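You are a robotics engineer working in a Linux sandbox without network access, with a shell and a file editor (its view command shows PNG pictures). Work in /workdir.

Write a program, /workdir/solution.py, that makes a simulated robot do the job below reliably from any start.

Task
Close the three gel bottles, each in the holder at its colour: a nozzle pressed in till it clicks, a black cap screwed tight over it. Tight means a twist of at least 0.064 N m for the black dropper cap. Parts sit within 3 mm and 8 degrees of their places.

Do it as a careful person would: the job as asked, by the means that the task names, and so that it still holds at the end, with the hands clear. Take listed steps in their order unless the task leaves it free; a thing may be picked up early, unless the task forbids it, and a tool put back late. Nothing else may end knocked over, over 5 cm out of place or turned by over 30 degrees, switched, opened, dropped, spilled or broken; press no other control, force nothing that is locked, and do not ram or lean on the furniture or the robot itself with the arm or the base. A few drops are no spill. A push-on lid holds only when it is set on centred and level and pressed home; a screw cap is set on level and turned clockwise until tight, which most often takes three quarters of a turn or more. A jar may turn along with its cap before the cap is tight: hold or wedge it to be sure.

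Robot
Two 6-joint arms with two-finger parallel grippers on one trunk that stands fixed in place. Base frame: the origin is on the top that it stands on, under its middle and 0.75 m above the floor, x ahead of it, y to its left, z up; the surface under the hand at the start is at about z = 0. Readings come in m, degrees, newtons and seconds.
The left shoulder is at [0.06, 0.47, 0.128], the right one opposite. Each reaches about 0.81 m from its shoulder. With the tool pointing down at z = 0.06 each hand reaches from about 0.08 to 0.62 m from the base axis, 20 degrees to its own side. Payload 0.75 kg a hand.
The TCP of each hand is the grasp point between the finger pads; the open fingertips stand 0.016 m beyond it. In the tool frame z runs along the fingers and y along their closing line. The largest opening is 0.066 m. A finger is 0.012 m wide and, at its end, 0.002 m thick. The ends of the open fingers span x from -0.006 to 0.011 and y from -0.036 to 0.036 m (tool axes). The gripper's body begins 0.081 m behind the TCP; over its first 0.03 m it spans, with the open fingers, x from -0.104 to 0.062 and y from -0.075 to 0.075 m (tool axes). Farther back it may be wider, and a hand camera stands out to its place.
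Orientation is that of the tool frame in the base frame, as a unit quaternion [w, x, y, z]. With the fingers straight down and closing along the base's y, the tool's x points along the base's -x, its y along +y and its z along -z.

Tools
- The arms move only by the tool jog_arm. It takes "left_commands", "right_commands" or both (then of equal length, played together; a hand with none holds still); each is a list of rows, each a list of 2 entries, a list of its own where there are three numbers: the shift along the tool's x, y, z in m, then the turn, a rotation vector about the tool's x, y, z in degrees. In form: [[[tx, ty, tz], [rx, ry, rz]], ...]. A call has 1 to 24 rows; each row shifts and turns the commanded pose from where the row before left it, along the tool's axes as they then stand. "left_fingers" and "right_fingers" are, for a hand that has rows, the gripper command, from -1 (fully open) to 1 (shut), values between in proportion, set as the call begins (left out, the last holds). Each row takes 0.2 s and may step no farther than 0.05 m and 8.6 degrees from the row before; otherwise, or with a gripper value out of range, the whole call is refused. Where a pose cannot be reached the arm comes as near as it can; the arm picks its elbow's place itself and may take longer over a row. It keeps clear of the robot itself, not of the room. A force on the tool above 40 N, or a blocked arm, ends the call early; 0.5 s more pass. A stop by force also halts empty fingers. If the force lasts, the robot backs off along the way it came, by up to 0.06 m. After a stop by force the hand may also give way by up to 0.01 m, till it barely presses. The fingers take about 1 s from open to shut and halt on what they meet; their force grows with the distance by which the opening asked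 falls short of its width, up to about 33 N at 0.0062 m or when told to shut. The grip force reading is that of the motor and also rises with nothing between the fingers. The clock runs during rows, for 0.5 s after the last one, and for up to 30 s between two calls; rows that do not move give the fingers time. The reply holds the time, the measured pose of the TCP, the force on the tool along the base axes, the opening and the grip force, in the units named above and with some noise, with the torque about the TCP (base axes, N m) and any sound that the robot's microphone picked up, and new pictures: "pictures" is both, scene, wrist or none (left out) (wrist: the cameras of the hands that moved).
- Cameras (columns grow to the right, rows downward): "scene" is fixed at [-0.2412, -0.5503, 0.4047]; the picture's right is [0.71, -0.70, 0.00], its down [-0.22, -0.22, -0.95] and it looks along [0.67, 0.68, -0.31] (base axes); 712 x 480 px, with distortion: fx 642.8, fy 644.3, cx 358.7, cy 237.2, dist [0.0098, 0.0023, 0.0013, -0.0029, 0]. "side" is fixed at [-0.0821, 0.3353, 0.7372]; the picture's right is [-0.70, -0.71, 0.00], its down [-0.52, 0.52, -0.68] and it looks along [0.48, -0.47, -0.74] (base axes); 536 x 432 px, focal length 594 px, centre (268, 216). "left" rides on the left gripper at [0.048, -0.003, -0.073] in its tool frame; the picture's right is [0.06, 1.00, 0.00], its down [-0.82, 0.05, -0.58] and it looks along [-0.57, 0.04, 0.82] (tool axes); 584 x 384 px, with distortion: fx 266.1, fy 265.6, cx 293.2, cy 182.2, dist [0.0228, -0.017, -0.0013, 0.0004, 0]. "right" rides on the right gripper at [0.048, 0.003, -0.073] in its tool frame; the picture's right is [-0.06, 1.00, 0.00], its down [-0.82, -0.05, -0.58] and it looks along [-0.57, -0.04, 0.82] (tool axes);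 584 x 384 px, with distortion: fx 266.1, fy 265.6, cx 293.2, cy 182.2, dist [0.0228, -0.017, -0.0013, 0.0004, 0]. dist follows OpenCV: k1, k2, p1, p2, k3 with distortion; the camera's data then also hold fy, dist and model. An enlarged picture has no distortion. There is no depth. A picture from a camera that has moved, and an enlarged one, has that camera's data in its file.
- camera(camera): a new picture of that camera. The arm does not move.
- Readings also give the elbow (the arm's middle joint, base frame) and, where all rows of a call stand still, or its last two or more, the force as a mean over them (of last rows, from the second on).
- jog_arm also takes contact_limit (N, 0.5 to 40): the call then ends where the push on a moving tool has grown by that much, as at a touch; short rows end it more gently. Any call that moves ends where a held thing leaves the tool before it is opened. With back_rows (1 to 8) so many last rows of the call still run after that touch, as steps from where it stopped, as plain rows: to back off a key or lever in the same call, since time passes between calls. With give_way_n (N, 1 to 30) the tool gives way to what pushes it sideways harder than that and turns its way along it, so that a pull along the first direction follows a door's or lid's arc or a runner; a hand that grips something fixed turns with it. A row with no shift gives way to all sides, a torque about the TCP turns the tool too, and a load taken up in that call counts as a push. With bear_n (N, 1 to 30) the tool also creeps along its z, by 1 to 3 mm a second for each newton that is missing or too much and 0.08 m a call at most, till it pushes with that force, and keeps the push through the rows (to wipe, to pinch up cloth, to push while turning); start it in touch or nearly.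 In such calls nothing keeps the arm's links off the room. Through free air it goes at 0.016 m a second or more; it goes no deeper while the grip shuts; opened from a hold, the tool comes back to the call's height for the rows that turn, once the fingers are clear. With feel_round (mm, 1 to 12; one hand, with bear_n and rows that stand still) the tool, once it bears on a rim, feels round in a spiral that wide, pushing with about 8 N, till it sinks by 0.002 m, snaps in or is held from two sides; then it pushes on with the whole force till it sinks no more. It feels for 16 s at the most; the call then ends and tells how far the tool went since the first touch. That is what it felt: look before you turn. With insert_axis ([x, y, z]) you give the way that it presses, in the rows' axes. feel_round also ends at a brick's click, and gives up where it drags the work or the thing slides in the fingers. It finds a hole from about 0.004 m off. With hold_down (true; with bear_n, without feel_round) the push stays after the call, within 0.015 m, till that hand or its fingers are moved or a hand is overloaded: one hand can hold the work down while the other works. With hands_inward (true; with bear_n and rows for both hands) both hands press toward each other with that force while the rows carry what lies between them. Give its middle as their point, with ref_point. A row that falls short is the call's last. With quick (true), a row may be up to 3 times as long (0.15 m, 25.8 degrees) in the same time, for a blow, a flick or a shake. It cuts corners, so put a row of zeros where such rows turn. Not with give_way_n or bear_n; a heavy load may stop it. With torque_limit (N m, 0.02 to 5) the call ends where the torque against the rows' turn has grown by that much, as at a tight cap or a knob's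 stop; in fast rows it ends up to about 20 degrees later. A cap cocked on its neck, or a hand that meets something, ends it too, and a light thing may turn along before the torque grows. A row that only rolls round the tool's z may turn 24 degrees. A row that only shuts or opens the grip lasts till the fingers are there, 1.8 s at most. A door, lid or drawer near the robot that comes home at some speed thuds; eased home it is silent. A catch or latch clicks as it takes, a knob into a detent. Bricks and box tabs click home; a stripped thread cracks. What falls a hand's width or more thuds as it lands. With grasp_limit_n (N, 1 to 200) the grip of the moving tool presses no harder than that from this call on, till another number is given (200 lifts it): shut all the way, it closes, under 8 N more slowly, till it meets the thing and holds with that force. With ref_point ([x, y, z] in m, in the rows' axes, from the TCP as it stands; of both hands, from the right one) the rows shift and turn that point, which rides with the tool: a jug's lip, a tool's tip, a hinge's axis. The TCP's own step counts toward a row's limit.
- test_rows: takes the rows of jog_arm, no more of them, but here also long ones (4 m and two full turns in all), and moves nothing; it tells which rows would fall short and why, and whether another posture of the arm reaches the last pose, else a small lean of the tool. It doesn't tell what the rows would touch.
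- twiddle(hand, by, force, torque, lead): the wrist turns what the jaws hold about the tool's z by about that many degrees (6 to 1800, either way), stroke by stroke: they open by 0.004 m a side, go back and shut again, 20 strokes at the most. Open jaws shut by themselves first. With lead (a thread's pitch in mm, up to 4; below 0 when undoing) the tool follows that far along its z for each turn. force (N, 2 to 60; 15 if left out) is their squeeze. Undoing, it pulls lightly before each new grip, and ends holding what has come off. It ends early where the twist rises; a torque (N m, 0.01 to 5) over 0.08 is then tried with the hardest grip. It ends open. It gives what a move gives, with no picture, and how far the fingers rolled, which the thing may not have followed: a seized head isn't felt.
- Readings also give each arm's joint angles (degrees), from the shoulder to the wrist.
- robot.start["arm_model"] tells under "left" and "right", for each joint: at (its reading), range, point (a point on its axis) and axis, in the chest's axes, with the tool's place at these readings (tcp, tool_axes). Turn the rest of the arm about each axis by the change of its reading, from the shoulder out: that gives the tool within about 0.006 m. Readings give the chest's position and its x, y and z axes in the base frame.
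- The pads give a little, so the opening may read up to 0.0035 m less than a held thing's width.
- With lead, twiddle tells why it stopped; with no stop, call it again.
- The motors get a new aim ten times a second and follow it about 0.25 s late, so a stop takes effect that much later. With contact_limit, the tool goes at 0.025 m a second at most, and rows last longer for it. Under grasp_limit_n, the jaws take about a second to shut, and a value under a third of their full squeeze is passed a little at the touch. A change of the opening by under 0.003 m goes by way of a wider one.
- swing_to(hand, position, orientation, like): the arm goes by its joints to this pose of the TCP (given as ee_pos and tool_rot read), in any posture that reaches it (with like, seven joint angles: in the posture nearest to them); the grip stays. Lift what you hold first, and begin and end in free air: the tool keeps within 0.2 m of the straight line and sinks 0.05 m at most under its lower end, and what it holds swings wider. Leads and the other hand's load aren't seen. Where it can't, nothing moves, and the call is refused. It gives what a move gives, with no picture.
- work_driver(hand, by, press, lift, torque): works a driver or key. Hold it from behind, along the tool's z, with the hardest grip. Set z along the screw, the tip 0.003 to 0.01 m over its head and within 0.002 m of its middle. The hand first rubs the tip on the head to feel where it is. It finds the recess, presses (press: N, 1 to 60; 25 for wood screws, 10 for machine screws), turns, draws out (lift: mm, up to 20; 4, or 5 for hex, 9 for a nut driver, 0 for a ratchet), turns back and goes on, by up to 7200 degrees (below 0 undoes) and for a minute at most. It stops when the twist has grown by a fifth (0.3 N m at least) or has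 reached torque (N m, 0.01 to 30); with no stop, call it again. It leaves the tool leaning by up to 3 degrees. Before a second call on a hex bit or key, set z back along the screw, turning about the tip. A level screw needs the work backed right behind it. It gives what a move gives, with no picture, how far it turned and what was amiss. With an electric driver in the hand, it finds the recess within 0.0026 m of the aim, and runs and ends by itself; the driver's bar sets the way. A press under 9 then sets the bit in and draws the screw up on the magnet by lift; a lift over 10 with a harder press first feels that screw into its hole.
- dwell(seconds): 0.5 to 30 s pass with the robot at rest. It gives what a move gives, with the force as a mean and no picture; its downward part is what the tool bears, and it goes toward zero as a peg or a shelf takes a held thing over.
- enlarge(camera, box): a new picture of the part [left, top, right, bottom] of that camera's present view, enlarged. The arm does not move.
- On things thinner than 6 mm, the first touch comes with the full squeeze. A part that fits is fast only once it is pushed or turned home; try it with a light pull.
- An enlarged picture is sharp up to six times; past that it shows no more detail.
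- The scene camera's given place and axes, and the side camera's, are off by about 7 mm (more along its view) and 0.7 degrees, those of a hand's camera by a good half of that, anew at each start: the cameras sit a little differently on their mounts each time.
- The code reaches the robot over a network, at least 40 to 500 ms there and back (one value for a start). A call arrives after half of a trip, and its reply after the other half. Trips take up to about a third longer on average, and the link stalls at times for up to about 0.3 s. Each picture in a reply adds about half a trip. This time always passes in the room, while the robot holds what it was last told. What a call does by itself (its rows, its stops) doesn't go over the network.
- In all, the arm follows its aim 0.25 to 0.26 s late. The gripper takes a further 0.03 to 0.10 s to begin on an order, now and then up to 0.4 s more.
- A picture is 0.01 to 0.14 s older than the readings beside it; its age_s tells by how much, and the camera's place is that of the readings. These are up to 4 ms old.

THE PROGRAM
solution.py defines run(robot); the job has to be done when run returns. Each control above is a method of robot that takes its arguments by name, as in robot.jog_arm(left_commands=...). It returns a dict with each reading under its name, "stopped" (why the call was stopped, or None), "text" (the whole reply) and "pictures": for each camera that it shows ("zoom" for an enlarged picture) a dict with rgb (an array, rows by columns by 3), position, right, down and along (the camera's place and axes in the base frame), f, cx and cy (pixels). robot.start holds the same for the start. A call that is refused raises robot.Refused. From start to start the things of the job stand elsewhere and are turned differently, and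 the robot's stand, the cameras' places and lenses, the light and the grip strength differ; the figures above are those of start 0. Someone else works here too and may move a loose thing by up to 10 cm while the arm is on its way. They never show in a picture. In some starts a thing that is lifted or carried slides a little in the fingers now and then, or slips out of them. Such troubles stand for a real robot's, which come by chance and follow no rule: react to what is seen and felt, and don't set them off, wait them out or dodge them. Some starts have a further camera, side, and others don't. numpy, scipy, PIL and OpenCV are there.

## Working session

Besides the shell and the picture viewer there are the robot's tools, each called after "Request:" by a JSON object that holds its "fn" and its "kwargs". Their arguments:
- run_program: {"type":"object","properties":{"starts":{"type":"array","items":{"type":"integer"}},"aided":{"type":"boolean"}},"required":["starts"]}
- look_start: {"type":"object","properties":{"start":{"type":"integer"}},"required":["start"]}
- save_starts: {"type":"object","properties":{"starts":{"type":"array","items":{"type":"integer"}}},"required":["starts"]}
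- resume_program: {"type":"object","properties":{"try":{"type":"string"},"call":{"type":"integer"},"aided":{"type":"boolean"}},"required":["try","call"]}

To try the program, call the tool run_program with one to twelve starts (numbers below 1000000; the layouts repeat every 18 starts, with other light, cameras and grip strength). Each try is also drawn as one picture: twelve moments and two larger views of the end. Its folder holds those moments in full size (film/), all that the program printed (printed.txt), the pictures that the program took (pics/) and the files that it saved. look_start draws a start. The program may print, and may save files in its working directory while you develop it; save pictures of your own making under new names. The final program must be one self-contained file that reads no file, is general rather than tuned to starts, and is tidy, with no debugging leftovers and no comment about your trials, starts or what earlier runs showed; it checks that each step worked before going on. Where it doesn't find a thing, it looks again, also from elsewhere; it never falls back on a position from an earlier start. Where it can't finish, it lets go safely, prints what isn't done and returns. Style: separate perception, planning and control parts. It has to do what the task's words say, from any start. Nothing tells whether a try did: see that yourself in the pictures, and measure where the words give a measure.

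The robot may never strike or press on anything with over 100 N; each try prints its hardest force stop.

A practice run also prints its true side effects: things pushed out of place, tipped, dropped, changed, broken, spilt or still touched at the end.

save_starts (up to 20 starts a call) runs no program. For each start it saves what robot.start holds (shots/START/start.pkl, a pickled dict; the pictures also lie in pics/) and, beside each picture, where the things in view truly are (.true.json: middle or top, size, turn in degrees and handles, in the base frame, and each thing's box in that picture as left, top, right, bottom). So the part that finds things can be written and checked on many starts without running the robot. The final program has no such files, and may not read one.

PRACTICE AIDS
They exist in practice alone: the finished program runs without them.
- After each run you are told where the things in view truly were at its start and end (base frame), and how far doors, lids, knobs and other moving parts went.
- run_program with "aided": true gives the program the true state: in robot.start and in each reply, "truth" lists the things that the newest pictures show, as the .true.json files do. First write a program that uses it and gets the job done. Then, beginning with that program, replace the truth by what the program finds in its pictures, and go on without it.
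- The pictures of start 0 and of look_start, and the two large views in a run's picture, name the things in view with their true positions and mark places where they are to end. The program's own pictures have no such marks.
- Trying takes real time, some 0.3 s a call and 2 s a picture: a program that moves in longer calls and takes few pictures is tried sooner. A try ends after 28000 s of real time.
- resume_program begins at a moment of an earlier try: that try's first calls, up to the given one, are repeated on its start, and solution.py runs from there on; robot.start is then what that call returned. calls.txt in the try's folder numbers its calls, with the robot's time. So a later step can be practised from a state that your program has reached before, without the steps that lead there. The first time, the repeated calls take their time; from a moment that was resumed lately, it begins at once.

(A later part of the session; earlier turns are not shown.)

Request:
{"fn": "run_program", "kwargs": {"starts": [108,109,110,111,112,113,114,115,116,117,118,119], "aided": true}}

```text
start 108: the program ran to its end; ended at 69 s after 21 calls; force stops 0; side effects: none; picture: runs/006_start108/film.png
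truly, at the start (base frame, m): bottle holder middle [0.302, -0.047, 0.022], turned -96.0 degrees; green gel bottle middle [0.389, 0.071, 0.047], turned 20.0 degrees; red gel bottle middle [0.318, 0.141, 0.047], turned -158.0 degrees; blue gel bottle middle [0.381, 0.152, 0.047], turned -96.0 degrees; dropper nozzle middle [0.471, 0.026, 0.016], turned 146.0 degrees; dropper nozzle middle [0.474, -0.1, 0.025], turned 145.0 degrees; dropper nozzle middle [0.37, -0.111, 0.025], turned -101.0 degrees; black dropper cap middle [0.186, -0.124, 0.012], turned 88.0 degrees; black dropper cap middle [0.309, -0.248, 0.031], turned 177.0 degrees; black dropper cap middle [0.439, -0.197, 0.031], turned -1.0 degrees; grey project board middle [0.351, -0.051, 0.011], turned -96.0 degrees; leaflet middle [0.62, -0.05, 0.133], turned -90.0 degrees
truly, at the end (base frame, m): bottle holder middle [0.302, -0.047, 0.022], turned -96.0 degrees; green gel bottle middle [0.389, 0.071, 0.047], turned 20.0 degrees; red gel bottle middle [0.318, 0.141, 0.047], turned -158.0 degrees; blue gel bottle middle [0.381, 0.152, 0.047], turned -96.0 degrees; dropper nozzle middle [0.471, 0.026, 0.016], turned 146.0 degrees; dropper nozzle middle [0.474, -0.1, 0.025], turned 145.0 degrees; dropper nozzle middle [0.37, -0.111, 0.025], turned -101.0 degrees; black dropper cap middle [0.186, -0.124, 0.012], turned 88.0 degrees; black dropper cap middle [0.309, -0.248, 0.031], turned 177.0 degrees; black dropper cap middle [0.439, -0.197, 0.031], turned -1.0 degrees; blue painting t-shirt middle [0.372, -0.727, 0.044]; grey project board middle [0.351, -0.051, 0.011], turned -96.0 degrees

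start 109: the program ran to its end; ended at 67 s after 21 calls; force stops 0; side effects: none; picture: runs/006_start109/film.png
truly, at the start (base frame, m): bottle holder middle [0.261, 0.025, 0.022], turned -92.0 degrees; green gel bottle middle [0.345, 0.221, 0.047], turned 177.0 degrees; red gel bottle middle [0.193, 0.114, 0.047], turned 43.0 degrees; blue gel bottle middle [0.289, 0.339, 0.017], turned 20.0 degrees; dropper nozzle middle [0.415, 0.079, 0.025], turned 68.0 degrees; dropper nozzle middle [0.339, 0.04, 0.025], turned -75.0 degrees; dropper nozzle middle [0.444, -0.041, 0.016], turned 73.0 degrees; black dropper cap middle [0.153, -0.045, 0.012], turned 108.0 degrees; black dropper cap middle [0.282, -0.153, 0.031], turned 39.0 degrees; black dropper cap middle [0.393, -0.116, 0.031], turned -115.0 degrees; grey project board middle [0.31, 0.024, 0.011], turned -92.0 degrees; leaflet middle [0.581, -0.014, 0.133], turned -90.0 degrees
truly, at the end (base frame, m): bottle holder middle [0.261, 0.025, 0.022], turned -92.0 degrees; green gel bottle middle [0.345, 0.221, 0.047], turned 177.0 degrees; red gel bottle middle [0.193, 0.114, 0.047], turned 43.0 degrees; blue gel bottle middle [0.289, 0.339, 0.017], turned 20.0 degrees; dropper nozzle middle [0.415, 0.079, 0.025], turned 68.0 degrees; dropper nozzle middle [0.339, 0.04, 0.025], turned -75.0 degrees; dropper nozzle middle [0.444, -0.041, 0.016], turned 73.0 degrees; black dropper cap middle [0.153, -0.045, 0.012], turned 108.0 degrees; black dropper cap middle [0.282, -0.153, 0.031], turned 39.0 degrees; black dropper cap middle [0.393, -0.116, 0.031], turned -115.0 degrees; blue painting t-shirt middle [0.322, -0.627, 0.044]

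start 110: the program ran to its end; ended at 69 s after 21 calls; force stops 0; side effects: none; picture: runs/006_start110/film.png
truly, at the start (base frame, m): bottle holder middle [0.18, -0.009, 0.022], turned -10.0 degrees; green gel bottle middle [0.321, 0.107, 0.047], turned -170.0 degrees; red gel bottle middle [0.087, 0.13, 0.017], turned -168.0 degrees; blue gel bottle middle [0.285, 0.285, 0.017], turned -105.0 degrees; dropper nozzle middle [0.368, 0.06, 0.025], turned -22.0 degrees; dropper nozzle middle [0.384, 0.018, 0.025], turned 173.0 degrees; dropper nozzle middle [0.281, -0.086, 0.025], turned -157.0 degrees; black dropper cap middle [0.126, -0.102, 0.031], turned 31.0 degrees; black dropper cap middle [0.254, -0.184, 0.031], turned -169.0 degrees; black dropper cap middle [0.306, -0.163, 0.031], turned -93.0 degrees; leaflet middle [0.532, 0.035, 0.133], turned -90.0 degrees; grey project board middle [0.255, -0.019, 0.011], turned -93.0 degrees
truly, at the end (base frame, m): bottle holder middle [0.18, -0.009, 0.022], turned -10.0 degrees; green gel bottle middle [0.321, 0.107, 0.047], turned -170.0 degrees; red gel bottle middle [0.087, 0.13, 0.017], turned -168.0 degrees; blue gel bottle middle [0.285, 0.285, 0.017], turned -105.0 degrees; dropper nozzle middle [0.368, 0.06, 0.025], turned -22.0 degrees; dropper nozzle middle [0.384, 0.018, 0.025], turned 173.0 degrees; dropper nozzle middle [0.281, -0.086, 0.025], turned -157.0 degrees; black dropper cap middle [0.126, -0.102, 0.031], turned 31.0 degrees; black dropper cap middle [0.254, -0.184, 0.031], turned -169.0 degrees; black dropper cap middle [0.306, -0.163, 0.031], turned -93.0 degrees; blue painting t-shirt middle [0.272, -0.727, 0.044]

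start 111: the program ran to its end; ended at 78 s after 21 calls; force stops 0; side effects: none; picture: runs/006_start111/film.png
truly, at the start (base frame, m): bottle holder middle [0.188, -0.002, 0.022], turned 35.0 degrees; green gel bottle middle [0.307, 0.141, 0.047], turned 86.0 degrees; red gel bottle middle [0.133, 0.152, 0.047], turned 91.0 degrees; blue gel bottle middle [0.236, 0.321, 0.038], turned 167.0 degrees; dropper nozzle middle [0.377, 0.043, 0.025], turned 81.0 degrees; dropper nozzle middle [0.377, -0.005, 0.016], turned -85.0 degrees; dropper nozzle middle [0.339, -0.07, 0.028], turned -86.0 degrees; black dropper cap middle [0.148, -0.172, 0.031], turned 145.0 degrees; black dropper cap middle [0.234, -0.303, 0.012], turned 179.0 degrees; black dropper cap middle [0.325, -0.142, 0.031], turned 44.0 degrees; leaflet middle [0.52, 0.019, 0.133], turned -89.0 degrees; grey project board middle [0.256, -0.028, 0.011], turned -86.0 degrees
truly, at the end (base frame, m): bottle holder middle [0.188, -0.002, 0.022], turned 35.0 degrees; green gel bottle middle [0.307, 0.141, 0.047], turned 86.0 degrees; red gel bottle middle [0.133, 0.152, 0.047], turned 91.0 degrees; blue gel bottle middle [0.236, 0.321, 0.038], turned 167.0 degrees; dropper nozzle middle [0.377, 0.043, 0.025], turned 81.0 degrees; dropper nozzle middle [0.377, -0.005, 0.016], turned -85.0 degrees; dropper nozzle middle [0.339, -0.07, 0.028], turned -86.0 degrees; black dropper cap middle [0.148, -0.172, 0.031], turned 145.0 degrees; black dropper cap middle [0.234, -0.303, 0.012], turned 179.0 degrees; black dropper cap middle [0.325, -0.142, 0.031], turned 44.0 degrees; blue painting t-shirt middle [0.272, -0.677, 0.044]

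start 112: the program ran to its end; ended at 69 s after 21 calls; force stops 0; side effects: none; picture: runs/006_start112/film.png
truly, at the start (base frame, m): bottle holder middle [0.265, 0.096, 0.022], turned -90.0 degrees; green gel bottle middle [0.39, 0.193, 0.047], turned 22.0 degrees; red gel bottle middle [0.144, 0.143, 0.038], turned 110.0 degrees; blue gel bottle middle [0.31, 0.28, 0.047], turned -127.0 degrees; dropper nozzle middle [0.394, 0.145, 0.028], turned -90.0 degrees; dropper nozzle middle [0.347, 0.114, 0.025], turned -154.0 degrees; dropper nozzle middle [0.475, 0.024, 0.01], turned -102.0 degrees; black dropper cap middle [0.206, -0.065, 0.031], turned 117.0 degrees; black dropper cap middle [0.29, -0.125, 0.031], turned 163.0 degrees; black dropper cap middle [0.347, -0.047, 0.031], turned -113.0 degrees; grey project board middle [0.314, 0.096, 0.011], turned -90.0 degrees; leaflet middle [0.583, 0.092, 0.133], turned -90.0 degrees
truly, at the end (base frame, m): bottle holder middle [0.265, 0.096, 0.022], turned -90.0 degrees; green gel bottle middle [0.39, 0.193, 0.047], turned 22.0 degrees; red gel bottle middle [0.144, 0.143, 0.038], turned 110.0 degrees; blue gel bottle middle [0.31, 0.28, 0.047], turned -127.0 degrees; dropper nozzle middle [0.394, 0.145, 0.028], turned -90.0 degrees; dropper nozzle middle [0.347, 0.114, 0.025], turned -154.0 degrees; dropper nozzle middle [0.475, 0.024, 0.01], turned -102.0 degrees; black dropper cap middle [0.206, -0.065, 0.031], turned 117.0 degrees; black dropper cap middle [0.29, -0.125, 0.031], turned 163.0 degrees; black dropper cap middle [0.347, -0.047, 0.031], turned -113.0 degrees; blue painting t-shirt middle [0.322, -0.577, 0.044]; grey project board middle [0.314, 0.096, 0.011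], turned -90.0 degrees

start 113: the program ran to its end; ended at 75 s after 21 calls; force stops 0; side effects: none; picture: runs/006_start113/film.png
truly, at the start (base frame, m): bottle holder middle [0.152, 0.017, 0.022], turned -91.0 degrees; green gel bottle middle [0.327, 0.183, 0.047], turned -141.0 degrees; red gel bottle middle [0.108, 0.203, 0.047], turned -85.0 degrees; blue gel bottle middle [0.182, 0.255, 0.047], turned -91.0 degrees; dropper nozzle middle [0.243, 0.048, 0.025], turned -136.0 degrees; dropper nozzle middle [0.257, -0.006, 0.025], turned 122.0 degrees; dropper nozzle middle [0.317, -0.035, 0.025], turned -20.0 degrees; black dropper cap middle [0.038, -0.069, 0.012], turned -101.0 degrees; black dropper cap middle [0.2, -0.205, 0.031], turned 100.0 degrees; black dropper cap middle [0.276, -0.116, 0.031], turned -64.0 degrees; leaflet middle [0.477, 0.007, 0.133], turned -91.0 degrees; grey project board middle [0.201, 0.016, 0.011], turned -91.0 degrees
truly, at the end (base frame, m): bottle holder middle [0.152, 0.017, 0.022], turned -91.0 degrees; green gel bottle middle [0.327, 0.183, 0.047], turned -141.0 degrees; red gel bottle middle [0.108, 0.203, 0.047], turned -85.0 degrees; blue gel bottle middle [0.182, 0.255, 0.047], turned -91.0 degrees; dropper nozzle middle [0.243, 0.048, 0.025], turned -136.0 degrees; dropper nozzle middle [0.257, -0.006, 0.025], turned 122.0 degrees; dropper nozzle middle [0.317, -0.035, 0.025], turned -20.0 degrees; black dropper cap middle [0.038, -0.069, 0.012], turned -101.0 degrees; black dropper cap middle [0.2, -0.205, 0.031], turned 100.0 degrees; black dropper cap middle [0.276, -0.116, 0.031], turned -64.0 degrees; blue painting t-shirt middle [0.222, -0.677, 0.044]

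start 114: the program ran to its end; ended at 67 s after 21 calls; force stops 0; side effects: none; picture: runs/006_start114/film.png
truly, at the start (base frame, m): bottle holder middle [0.259, -0.025, 0.022], turned -89.0 degrees; green gel bottle middle [0.394, 0.14, 0.047], turned -98.0 degrees; red gel bottle middle [0.117, 0.072, 0.017], turned -156.0 degrees; blue gel bottle middle [0.307, 0.161, 0.047], turned -11.0 degrees; dropper nozzle middle [0.359, 0.073, 0.025], turned -88.0 degrees; dropper nozzle middle [0.418, -0.029, 0.025], turned 151.0 degrees; dropper nozzle middle [0.342, -0.077, 0.025], turned -123.0 degrees; black dropper cap middle [0.189, -0.124, 0.031], turned -121.0 degrees; black dropper cap middle [0.312, -0.229, 0.031], turned -89.0 degrees; black dropper cap middle [0.361, -0.143, 0.031], turned -99.0 degrees; grey project board middle [0.308, -0.024, 0.011], turned -89.0 degrees; leaflet middle [0.564, -0.044, 0.133], turned -92.0 degrees
truly, at the end (base frame, m): bottle holder middle [0.259, -0.025, 0.022], turned -89.0 degrees; green gel bottle middle [0.394, 0.14, 0.047], turned -98.0 degrees; red gel bottle middle [0.117, 0.072, 0.017], turned -156.0 degrees; blue gel bottle middle [0.307, 0.161, 0.047], turned -11.0 degrees; dropper nozzle middle [0.359, 0.073, 0.025], turned -88.0 degrees; dropper nozzle middle [0.418, -0.029, 0.025], turned 151.0 degrees; dropper nozzle middle [0.342, -0.077, 0.025], turned -123.0 degrees; black dropper cap middle [0.189, -0.124, 0.031], turned -121.0 degrees; black dropper cap middle [0.312, -0.229, 0.031], turned -89.0 degrees; black dropper cap middle [0.361, -0.143, 0.031], turned -99.0 degrees; blue painting t-shirt middle [0.322, -0.677, 0.044]

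start 115: the program ran to its end; ended at 70 s after 21 calls; force stops 0; side effects: none; picture: runs/006_start115/film.png
truly, at the start (base frame, m): bottle holder middle [0.267, 0.128, 0.022], turned -93.0 degrees; green gel bottle middle [0.438, 0.243, 0.047], turned -172.0 degrees; red gel bottle middle [0.248, 0.318, 0.047], turned 81.0 degrees; blue gel bottle middle [0.482, 0.423, 0.017], turned -167.0 degrees; dropper nozzle middle [0.444, 0.14, 0.025], turned -101.0 degrees; dropper nozzle middle [0.468, 0.098, 0.007], turned -80.0 degrees; dropper nozzle middle [0.438, 0.066, 0.025], turned 118.0 degrees; black dropper cap middle [0.276, -0.019, 0.031], turned -179.0 degrees; black dropper cap middle [0.331, -0.08, 0.031], turned -96.0 degrees; black dropper cap middle [0.436, -0.048, 0.031], turned -47.0 degrees; grey project board middle [0.316, 0.125, 0.011], turned -93.0 degrees; leaflet middle [0.581, 0.111, 0.133], turned -89.0 degrees
truly, at the end (base frame, m): bottle holder middle [0.267, 0.128, 0.022], turned -93.0 degrees; green gel bottle middle [0.438, 0.243, 0.047], turned -172.0 degrees; red gel bottle middle [0.248, 0.318, 0.047], turned 81.0 degrees; blue gel bottle middle [0.482, 0.423, 0.017], turned -167.0 degrees; dropper nozzle middle [0.444, 0.14, 0.025], turned -101.0 degrees; dropper nozzle middle [0.468, 0.098, 0.007], turned -80.0 degrees; dropper nozzle middle [0.438, 0.066, 0.025], turned 118.0 degrees; black dropper cap middle [0.276, -0.019, 0.031], turned -179.0 degrees; black dropper cap middle [0.331, -0.08, 0.031], turned -96.0 degrees; black dropper cap middle [0.436, -0.048, 0.031], turned -47.0 degrees; blue painting t-shirt middle [0.322, -0.577, 0.044]; grey project board middle [0.316, 0.125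, 0.011], turned -93.0 degrees

start 116: the program ran to its end; ended at 71 s after 21 calls; force stops 0; side effects: none; picture: runs/006_start116/film.png
truly, at the start (base frame, m): bottle holder middle [0.255, 0.045, 0.022], turned 172.0 degrees; green gel bottle middle [0.474, 0.173, 0.033], turned 170.0 degrees; red gel bottle middle [0.198, 0.198, 0.047], turned -179.0 degrees; blue gel bottle middle [0.299, 0.263, 0.047], turned -95.0 degrees; dropper nozzle middle [0.437, 0.108, 0.016], turned 33.0 degrees; dropper nozzle middle [0.444, 0.023, 0.007], turned -97.0 degrees; dropper nozzle middle [0.336, -0.026, 0.025], turned -128.0 degrees; black dropper cap middle [0.161, -0.031, 0.031], turned -43.0 degrees; black dropper cap middle [0.287, -0.165, 0.031], turned 142.0 degrees; black dropper cap middle [0.384, -0.102, 0.031], turned -9.0 degrees; grey project board middle [0.289, 0.053, 0.011], turned -96.0 degrees; leaflet middle [0.584, 0.037, 0.133], turned -91.0 degrees
truly, at the end (base frame, m): bottle holder middle [0.255, 0.045, 0.022], turned 172.0 degrees; green gel bottle middle [0.474, 0.173, 0.033], turned 170.0 degrees; red gel bottle middle [0.198, 0.198, 0.047], turned -179.0 degrees; blue gel bottle middle [0.299, 0.263, 0.047], turned -95.0 degrees; dropper nozzle middle [0.437, 0.108, 0.016], turned 33.0 degrees; dropper nozzle middle [0.444, 0.023, 0.007], turned -97.0 degrees; dropper nozzle middle [0.336, -0.026, 0.025], turned -128.0 degrees; black dropper cap middle [0.161, -0.031, 0.031], turned -43.0 degrees; black dropper cap middle [0.287, -0.165, 0.031], turned 142.0 degrees; black dropper cap middle [0.384, -0.102, 0.031], turned -9.0 degrees; blue painting t-shirt middle [0.322, -0.627, 0.044]; grey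 project board middle [0.289, 0.053, 0.011], turned -96.0 degrees

start 117: the program ran to its end; ended at 70 s after 21 calls; force stops 0; side effects: none; picture: runs/006_start117/film.png
truly, at the start (base frame, m): bottle holder middle [0.226, 0.009, 0.022], turned 27.0 degrees; green gel bottle middle [0.324, 0.241, 0.047], turned 171.0 degrees; red gel bottle middle [0.07, 0.147, 0.022], turned -85.0 degrees; blue gel bottle middle [0.267, 0.267, 0.047], turned -89.0 degrees; dropper nozzle middle [0.377, 0.134, 0.025], turned 35.0 degrees; dropper nozzle middle [0.366, 0.055, 0.025], turned 152.0 degrees; dropper nozzle middle [0.368, -0.008, 0.025], turned 65.0 degrees; black dropper cap middle [0.075, -0.051, 0.022], turned -14.0 degrees; black dropper cap middle [0.265, -0.143, 0.031], turned -89.0 degrees; black dropper cap middle [0.298, -0.097, 0.031], turned -122.0 degrees; leaflet middle [0.517, 0.117, 0.133], turned -92.0 degrees; grey project board middle [0.261, 0.062, 0.011], turned -89.0 degrees
truly, at the end (base frame, m): bottle holder middle [0.226, 0.009, 0.022], turned 27.0 degrees; green gel bottle middle [0.324, 0.241, 0.047], turned 171.0 degrees; red gel bottle middle [0.07, 0.147, 0.022], turned -85.0 degrees; blue gel bottle middle [0.267, 0.267, 0.047], turned -89.0 degrees; dropper nozzle middle [0.377, 0.134, 0.025], turned 35.0 degrees; dropper nozzle middle [0.366, 0.055, 0.025], turned 152.0 degrees; dropper nozzle middle [0.368, -0.008, 0.025], turned 65.0 degrees; black dropper cap middle [0.075, -0.051, 0.022], turned -14.0 degrees; black dropper cap middle [0.265, -0.143, 0.031], turned -89.0 degrees; black dropper cap middle [0.298, -0.097, 0.031], turned -122.0 degrees; blue painting t-shirt middle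 [0.272, -0.627, 0.044]; grey project board middle [0.261, 0.062, 0.011], turned -89.0 degrees; leaflet middle [0.517, 0.117, 0.133], turned -92.0 degrees

start 118: the program ran to its end; ended at 70 s after 21 calls; force stops 0; side effects: none; picture: runs/006_start118/film.png
truly, at the start (base frame, m): bottle holder middle [0.18, -0.009, 0.022], turned 6.0 degrees; green gel bottle middle [0.343, 0.185, 0.047], turned -39.0 degrees; red gel bottle middle [0.209, 0.183, 0.047], turned -9.0 degrees; blue gel bottle middle [0.271, 0.241, 0.047], turned 89.0 degrees; dropper nozzle middle [0.355, 0.126, 0.025], turned -72.0 degrees; dropper nozzle middle [0.302, 0.023, 0.025], turned -140.0 degrees; dropper nozzle middle [0.322, -0.024, 0.025], turned 30.0 degrees; black dropper cap middle [0.15, -0.115, 0.031], turned -46.0 degrees; black dropper cap middle [0.251, -0.229, 0.012], turned 1.0 degrees; black dropper cap middle [0.37, -0.108, 0.031], turned -2.0 degrees; leaflet middle [0.5, 0.125, 0.133], turned -91.0 degrees; grey project board middle [0.251, 0.053, 0.011], turned -89.0 degrees
truly, at the end (base frame, m): bottle holder middle [0.18, -0.009, 0.022], turned 6.0 degrees; green gel bottle middle [0.343, 0.185, 0.047], turned -39.0 degrees; red gel bottle middle [0.209, 0.183, 0.047], turned -9.0 degrees; blue gel bottle middle [0.271, 0.241, 0.047], turned 89.0 degrees; dropper nozzle middle [0.355, 0.126, 0.025], turned -72.0 degrees; dropper nozzle middle [0.302, 0.023, 0.025], turned -140.0 degrees; dropper nozzle middle [0.322, -0.024, 0.025], turned 30.0 degrees; black dropper cap middle [0.15, -0.115, 0.031], turned -46.0 degrees; black dropper cap middle [0.251, -0.229, 0.012], turned 1.0 degrees; black dropper cap middle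 [0.37, -0.108, 0.031], turned -2.0 degrees; blue painting t-shirt middle [0.272, -0.627, 0.044]; leaflet middle [0.5, 0.125, 0.133], turned -91.0 degrees; grey project board middle [0.251, 0.053, 0.011], turned -89.0 degrees

start 119: the program ran to its end; ended at 71 s after 21 calls; force stops 0; side effects: none; picture: runs/006_start119/film.png
truly, at the start (base frame, m): bottle holder middle [0.23, 0.023, 0.022], turned -10.0 degrees; green gel bottle middle [0.408, 0.096, 0.047], turned 115.0 degrees; red gel bottle middle [0.186, 0.161, 0.047], turned -173.0 degrees; blue gel bottle middle [0.295, 0.203, 0.047], turned 135.0 degrees; dropper nozzle middle [0.387, 0.046, 0.028], turned -90.0 degrees; dropper nozzle middle [0.387, -0.002, 0.028], turned -90.0 degrees; dropper nozzle middle [0.433, -0.054, 0.025], turned 118.0 degrees; black dropper cap middle [0.113, -0.091, 0.022], turned 55.0 degrees; black dropper cap middle [0.279, -0.18, 0.031], turned 87.0 degrees; black dropper cap middle [0.347, -0.137, 0.031], turned -11.0 degrees; grey project board middle [0.307, -0.002, 0.011], turned -90.0 degrees; leaflet middle [0.584, 0.027, 0.133], turned -90.0 degrees
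truly, at the end (base frame, m): bottle holder middle [0.23, 0.023, 0.022], turned -10.0 degrees; green gel bottle middle [0.408, 0.096, 0.047], turned 115.0 degrees; red gel bottle middle [0.186, 0.161, 0.047], turned -173.0 degrees; blue gel bottle middle [0.295, 0.203, 0.047], turned 135.0 degrees; dropper nozzle middle [0.387, 0.046, 0.028], turned -90.0 degrees; dropper nozzle middle [0.387, -0.002, 0.028], turned -90.0 degrees; dropper nozzle middle [0.433, -0.054, 0.025], turned 118.0 degrees; black dropper cap middle [0.113, -0.091, 0.022], turned 55.0 degrees; black dropper cap middle [0.279, -0.18, 0.031], turned 87.0 degrees; black dropper cap middle [0.347, -0.137, 0.031], turned -11.0 degrees; blue painting t-shirt middle [0.322, -0.677, 0.044]
```

```bash
cd /workdir; ls -la --time-style=full-iso runs/006_start*/{solution.py,log.pkl} | awk '{print $7,$9}' | cut -c1-8,19- | paste - - 
```

```text
19:21:02 runs/006_start108/log.pkl	19:19:36 runs/006_start108/solution.py
19:21:04 runs/006_start109/log.pkl	19:19:39 runs/006_start109/solution.py
19:20:14 runs/006_start110/log.pkl	19:18:45 runs/006_start110/solution.py
19:20:44 runs/006_start111/log.pkl	19:19:12 runs/006_start111/solution.py
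19:21:07 runs/006_start112/log.pkl	19:19:37 runs/006_start112/solution.py
19:21:09 runs/006_start113/log.pkl	19:19:38 runs/006_start113/solution.py
19:20:37 runs/006_start114/log.pkl	19:19:12 runs/006_start114/solution.py
19:20:19 runs/006_start115/log.pkl	19:18:47 runs/006_start115/solution.py
19:20:18 runs/006_start116/log.pkl	19:18:46 runs/006_start116/solution.py
19:20:23 runs/006_start117/log.pkl	19:18:48 runs/006_start117/solution.py
19:20:42 runs/006_start118/log.pkl	19:19:15 runs/006_start118/solution.py
19:20:38 runs/006_start119/log.pkl	19:19:11 runs/006_start119/solution.py
```

```bash
cd /workdir && ls -la . dev dev/src runs | head -100 && cat dev/src/00_head.py && cat solution.py
```

```text
.:
total 32
drwxr-xr-x  7 agent agent 4096 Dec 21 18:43 .
drwxr-xr-x 22 root  root  4096 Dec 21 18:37 ..
drwxr-xr-x  4 agent agent 4096 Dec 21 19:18 dev
drwxr-xr-x  2 agent agent 4096 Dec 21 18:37 pics
drwxr-xr-x 19 agent agent 4096 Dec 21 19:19 runs
drwxr-xr-x 40 agent agent 4096 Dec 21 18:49 shots
-rw-r--r--  1 agent agent 1656 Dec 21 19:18 solution.py
drwxr-xr-x  3 agent agent 4096 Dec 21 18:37 start0

dev:
total 15980
drwxr-xr-x 4 agent agent    4096 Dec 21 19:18 .
drwxr-xr-x 7 agent agent    4096 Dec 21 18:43 ..
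drwxr-xr-x 2 agent agent    4096 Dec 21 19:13 __pycache__
-rw-r--r-- 1 agent agent 3971154 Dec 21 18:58 an1.pkl
-rw-r--r-- 1 agent agent    2742 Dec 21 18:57 an1.py
-rw-r--r-- 1 agent agent   11634 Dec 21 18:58 an1.txt
-rw-r--r-- 1 agent agent    2338 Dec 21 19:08 an2.py
-rw-r--r-- 1 agent agent    1669 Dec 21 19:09 an3.py
-rw-r--r-- 1 agent agent    2110 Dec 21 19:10 an4.py
-rw-r--r-- 1 agent agent    1395 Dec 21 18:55 fk1.py
-rw-r--r-- 1 agent agent     762 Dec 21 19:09 fr1.py
-rw-r--r-- 1 agent agent     756 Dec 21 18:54 geo1.py
-rw-r--r-- 1 agent agent     601 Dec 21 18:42 lay.py
-rw-r--r-- 1 agent agent     639 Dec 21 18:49 lay2.py
-rw-r--r-- 1 agent agent    1849 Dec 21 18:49 lib0.py
-rw-r--r-- 1 agent agent 1439659 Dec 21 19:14 m.png
-rw-r--r-- 1 agent agent 2156682 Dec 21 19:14 m2.png
-rw-r--r-- 1 agent agent     738 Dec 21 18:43 mont.py
-rw-r--r-- 1 agent agent    1596 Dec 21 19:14 rect1.py
-rw-r--r-- 1 agent agent    1120 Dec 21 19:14 rect2.py
-rw-r--r-- 1 agent agent 2868018 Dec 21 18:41 scene0.png
-rw-r--r-- 1 agent agent 2910434 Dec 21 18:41 scene1.png
-rw-r--r-- 1 agent agent 2914960 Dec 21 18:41 scene2.png
drwxr-xr-x 2 agent agent    4096 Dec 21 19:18 src
-rw-r--r-- 1 agent agent    3959 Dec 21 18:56 vis0.py
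-rw-r--r-- 1 agent agent    1242 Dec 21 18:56 zoomchk.py

dev/src:
total 16
drwxr-xr-x 2 agent agent 4096 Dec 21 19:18 .
drwxr-xr-x 4 agent agent 4096 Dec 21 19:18 ..
-rw-r--r-- 1 agent agent 6480 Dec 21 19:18 00_head.py

runs:
total 76
drwxr-xr-x 19 agent agent 4096 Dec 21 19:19 .
drwxr-xr-x  7 agent agent 4096 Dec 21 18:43 ..
drwxr-xr-x  4 agent agent 4096 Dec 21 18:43 002_start0
drwxr-xr-x  4 agent agent 4096 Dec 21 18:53 004_start0
drwxr-xr-x  4 agent agent 4096 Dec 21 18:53 004_start17
drwxr-xr-x  4 agent agent 4096 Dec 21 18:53 004_start4
drwxr-xr-x  4 agent agent 4096 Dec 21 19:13 005_start6
drwxr-xr-x  4 agent agent 4096 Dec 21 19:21 006_start108
drwxr-xr-x  4 agent agent 4096 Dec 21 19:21 006_start109
drwxr-xr-x  4 agent agent 4096 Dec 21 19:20 006_start110
drwxr-xr-x  4 agent agent 4096 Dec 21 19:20 006_start111
drwxr-xr-x  4 agent agent 4096 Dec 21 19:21 006_start112
drwxr-xr-x  4 agent agent 4096 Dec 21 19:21 006_start113
drwxr-xr-x  4 agent agent 4096 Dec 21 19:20 006_start114
drwxr-xr-x  4 agent agent 4096 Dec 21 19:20 006_start115
drwxr-xr-x  4 agent agent 4096 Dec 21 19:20 006_start116
drwxr-xr-x  4 agent agent 4096 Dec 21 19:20 006_start117
drwxr-xr-x  4 agent agent 4096 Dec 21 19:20 006_start118
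drwxr-xr-x  4 agent agent 4096 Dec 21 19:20 006_start119
"""Close three gel bottles: stand each in its pocket, click a nozzle in, screw a cap on.

Parts of this file: geometry, perception, planning, control, and the job that ties them together.
Lengths are in metres and angles in radians unless a name says otherwise.
"""
from dataclasses import dataclass, field, replace

import cv2
import numpy as np
from scipy import ndimage
from scipy.spatial.transform import Rotation

cv2.setNumThreads(1)

MM = 1e-3
DEG = np.pi / 180
SIDES = ("left", "right")
COLOURS = ("red", "green", "blue")


# ======================================================================================
# Geometry
# ======================================================================================

UP = np.array([0.0, 0.0, 1.0])
DOWN = np.diag([-1.0, 1.0, -1.0])


def unit(v):
    return v / np.maximum(np.linalg.norm(v, axis=-1, keepdims=True), 1e-12)


def turn(vector):
    """Rotation matrices of rotation vectors."""
    vector = np.asarray(vector, float)
    return Rotation.from_rotvec(vector.reshape(-1, 3)).as_matrix().reshape(vector.shape[:-1] + (3, 3))


def turn_vector(matrix):
    return Rotation.from_matrix(matrix).as_rotvec()


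def about(axis, angle):
    """Rotation matrices about the x, y or z axis (0, 1, 2)."""
    angle = np.asarray(angle, float)
    i, j = (axis + 1) % 3, (axis + 2) % 3
    out = np.zeros(angle.shape + (3, 3))
    out[..., axis, axis] = 1
    out[..., i, i] = out[..., j, j] = np.cos(angle)
    out[..., j, i] = np.sin(angle)
    out[..., i, j] = -out[..., j, i]
    return out


def frame(rotation=np.eye(3), position=(0, 0, 0)):
    """Homogeneous transforms; both arguments may be stacks."""
    rotation, position = np.asarray(rotation, float), np.asarray(position, float)
    out = np.zeros(np.broadcast_shapes(rotation.shape[:-2], position.shape[:-1]) + (4, 4))
    out[..., :3, :3] = rotation
    out[..., :3, 3] = position
    out[..., 3, 3] = 1
    return out


def level_frame(x, y, z, yaw=0.0):
    return frame(about(2, yaw), (x, y, z))


def inverse(pose):
    back = np.swapaxes(pose[..., :3, :3], -1, -2)
    return frame(back, -(back @ pose[..., :3, 3, None])[..., 0])


def apply(pose, points):
    """Points carried by a pose, or by each pose of a stack."""
    points = np.asarray(points, float)
    if pose.ndim == 2:
        return points @ pose[:3, :3].T + pose[:3, 3]
    return points @ np.swapaxes(pose[..., :3, :3], -1, -2) + pose[..., None, :3, 3]


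def shifted(pose, offset):
    out = pose.copy()
    out[..., :3, 3] += offset
    return out


def nudged(pose, step, centre=None):
    """A pose shifted by step[:3] and turned by step[3:] about a centre (base axes)."""
    centre = pose[:3, 3] if centre is None else centre
    rotation = turn(step[3:])
    return frame(rotation @ pose[:3, :3], centre + rotation @ (pose[:3, 3] - centre) + step[:3])


def difference(pose, base):
    """The step that nudges base into pose."""
    return np.r_[pose[:3, 3] - base[:3, 3], turn_vector(pose[:3, :3] @ base[:3, :3].T)]


def heading(pose):
    return np.arctan2(pose[1, 0], pose[0, 0])


def lean(pose):
    """Angle between a pose's z axis and the vertical."""
    return np.arccos(np.clip(pose[..., 2, 2], -1, 1))


def wrap(angle, period=2 * np.pi):
    return (angle + period / 2) % period - period / 2


def align(a, b):
    """The least rotation that takes direction a to direction b."""
    normal = np.cross(a, b)
    return turn(unit(normal) * np.arctan2(np.linalg.norm(normal), a @ b))


class Chain:
    """Kinematics of one arm: waist, shoulder, elbow and a three-joint wrist."""

    JOINTS = [0, 1, 3, 4, 5, 6]

    def __init__(self, start, side):
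        model = start["arm_model"][side]
        chest = frame(np.array(start["chest axes"]).T, start["chest position"])
        points = apply(chest, np.array(model["point"])[self.JOINTS])
        at = np.array(model["at"])[self.JOINTS] * DEG
        self.limits = np.array(model["range"])[self.JOINTS] * DEG
        self.sign = np.sign(model["axis"][0][2])
        self.shoulder = points[1]
        self.upper = about(1, -at[1]) @ about(2, -self.sign * at[0]) @ (points[2] - points[1]) * (1, 0, 1)
        self.fore = np.linalg.norm(points[4] - points[2])
        self.hand = np.linalg.norm(apply(chest, model["tcp"]) - points[4])

    def links(self, q):
        """Tool pose, elbow, wrist and joint axes at the joint angles q (one set or a stack)."""
        q = np.asarray(q, float)
        waist = about(2, self.sign * q[..., 0])
        upper = waist @ about(1, q[..., 1])
        fore = upper @ about(1, q[..., 2])
        roll = fore @ about(2, self.sign * q[..., 3])
        tool = roll @ about(1, q[..., 4]) @ about(2, self.sign * q[..., 5])
        elbow = self.shoulder + upper @ self.upper
        wrist = elbow + fore[..., 2] * self.fore
        axes = np.stack([self.sign * waist[..., 2], waist[..., 1], waist[..., 1],
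                         self.sign * fore[..., 2], roll[..., 1], self.sign * tool[..., 2]], -2)
        return frame(tool, wrist + tool[..., 2] * self.hand), elbow, wrist, axes

    def pose(self, q):
        return self.links(q)[0]

    def jacobian(self, q):
        pose, elbow, wrist, axes = self.links(q)
        pivots = np.array([self.shoulder, self.shoulder, elbow, wrist, wrist, wrist])
        return np.vstack([np.cross(axes, pose[:3, 3] - pivots).T, axes.T])

    def joints(self, pose):
        """Joint angles for tool poses, elbow up and wrist bent down; NaN where out of reach."""
        wrist = pose[..., :3, 3] - pose[..., :3, 2] * self.hand - self.shoulder
        azimuth = np.arctan2(wrist[..., 1], wrist[..., 0])
        span, upper = np.linalg.norm(wrist, axis=-1), np.linalg.norm(self.upper)
        offset = np.arctan2(self.upper[0], self.upper[2])
        with np.errstate(invalid="ignore"):
            bend = np.arccos((span ** 2 - upper ** 2 - self.fore ** 2) / (2 * upper * self.fore))
        rise = np.arctan2(self.fore * np.sin(bend), upper + self.fore * np.cos(bend))
        shoulder = np.arccos(wrist[..., 2] / span) - rise - offset
        elbow = bend + offset
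        rest = about(1, -shoulder - elbow) @ about(2, -azimuth) @ pose[..., :3, :3]
        return np.stack([self.sign * azimuth, shoulder, elbow,
                         self.sign * np.arctan2(rest[..., 1, 2], rest[..., 0, 2]),
                         np.arccos(np.clip(rest[..., 2, 2], -1, 1)),
                         self.sign * np.arctan2(rest[..., 2, 1], -rest[..., 2, 0])], -1)
import sys,pickle; sys.path.insert(0,'/workdir/dev')
exec(open('/workdir/dev/src/00_head.py').read())
def run(robot):
    log=[('start',{},robot.start)]; last=[robot.start]
    def call(name,tag=None,**kw):
        r=getattr(robot,name)(**kw); log.append((name,dict(kw,tag=tag),r))
        if 'clock' in r: last[0]=r
        return r
    C={s:Chain(robot.start,s) for s in SIDES}
    rd=lambda s:np.array(last[0][s+'_joint angles'])[Chain.JOINTS]*DEG
    Q={s:rd(s) for s in SIDES}
    def go(s,q,hold=2,**kw):
        c=C[s]; n=1
        while True:
            u=np.linspace(0,1,n+1); P=c.pose(Q[s]+(q-Q[s])*u[:,None]); D=inverse(P[:-1])@P[1:]; w=turn_vector(D[:,:3,:3])/DEG
            if np.linalg.norm(D[:,:3,3],axis=1).max()<.035 and np.linalg.norm(w,axis=1).max()<8.3: break
            n+=1
        rows=[[d[:3,3].tolist(),x.tolist()] for d,x in zip(D,w)]+[[[0,0,0],[0,0,0]]]*hold
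        while rows:
            r=call('jog_arm',tag=(s,q) if len(rows)<=24 else None,**{s+'_commands':rows[:24]},**(kw if len(rows)<=24 else {})); rows=rows[24:]
            if r['stopped']: print('STOP',r['stopped'])
        Q[s]=q
    def P(s,x,y,z,yaw,tilt):
        g=1 if s=='left' else -1
        return C[s].joints(frame(about(2,g*yaw*DEG)@DOWN@about(1,-tilt*DEG),(x,g*y,z)))
    for s in SIDES: go(s,P(s,.24,.40,.26,0,0))
    for s in SIDES:
        for a in ((.33,.27,.24,15,0),(.31,.11,.23,-10,0),(.17,.08,.22,0,-5),(.26,.13,.22,-85,0),(.24,.20,.23,75,0),(.25,.06,.22,160,0),(.32,.10,.21,-40,8)):
            q=P(s,*a); go(s,q,pictures='wrist')
        go(s,P(s,.24,.40,.26,0,0))
    call('camera',camera='scene')
    pickle.dump(log,open('log.pkl','wb'))
```

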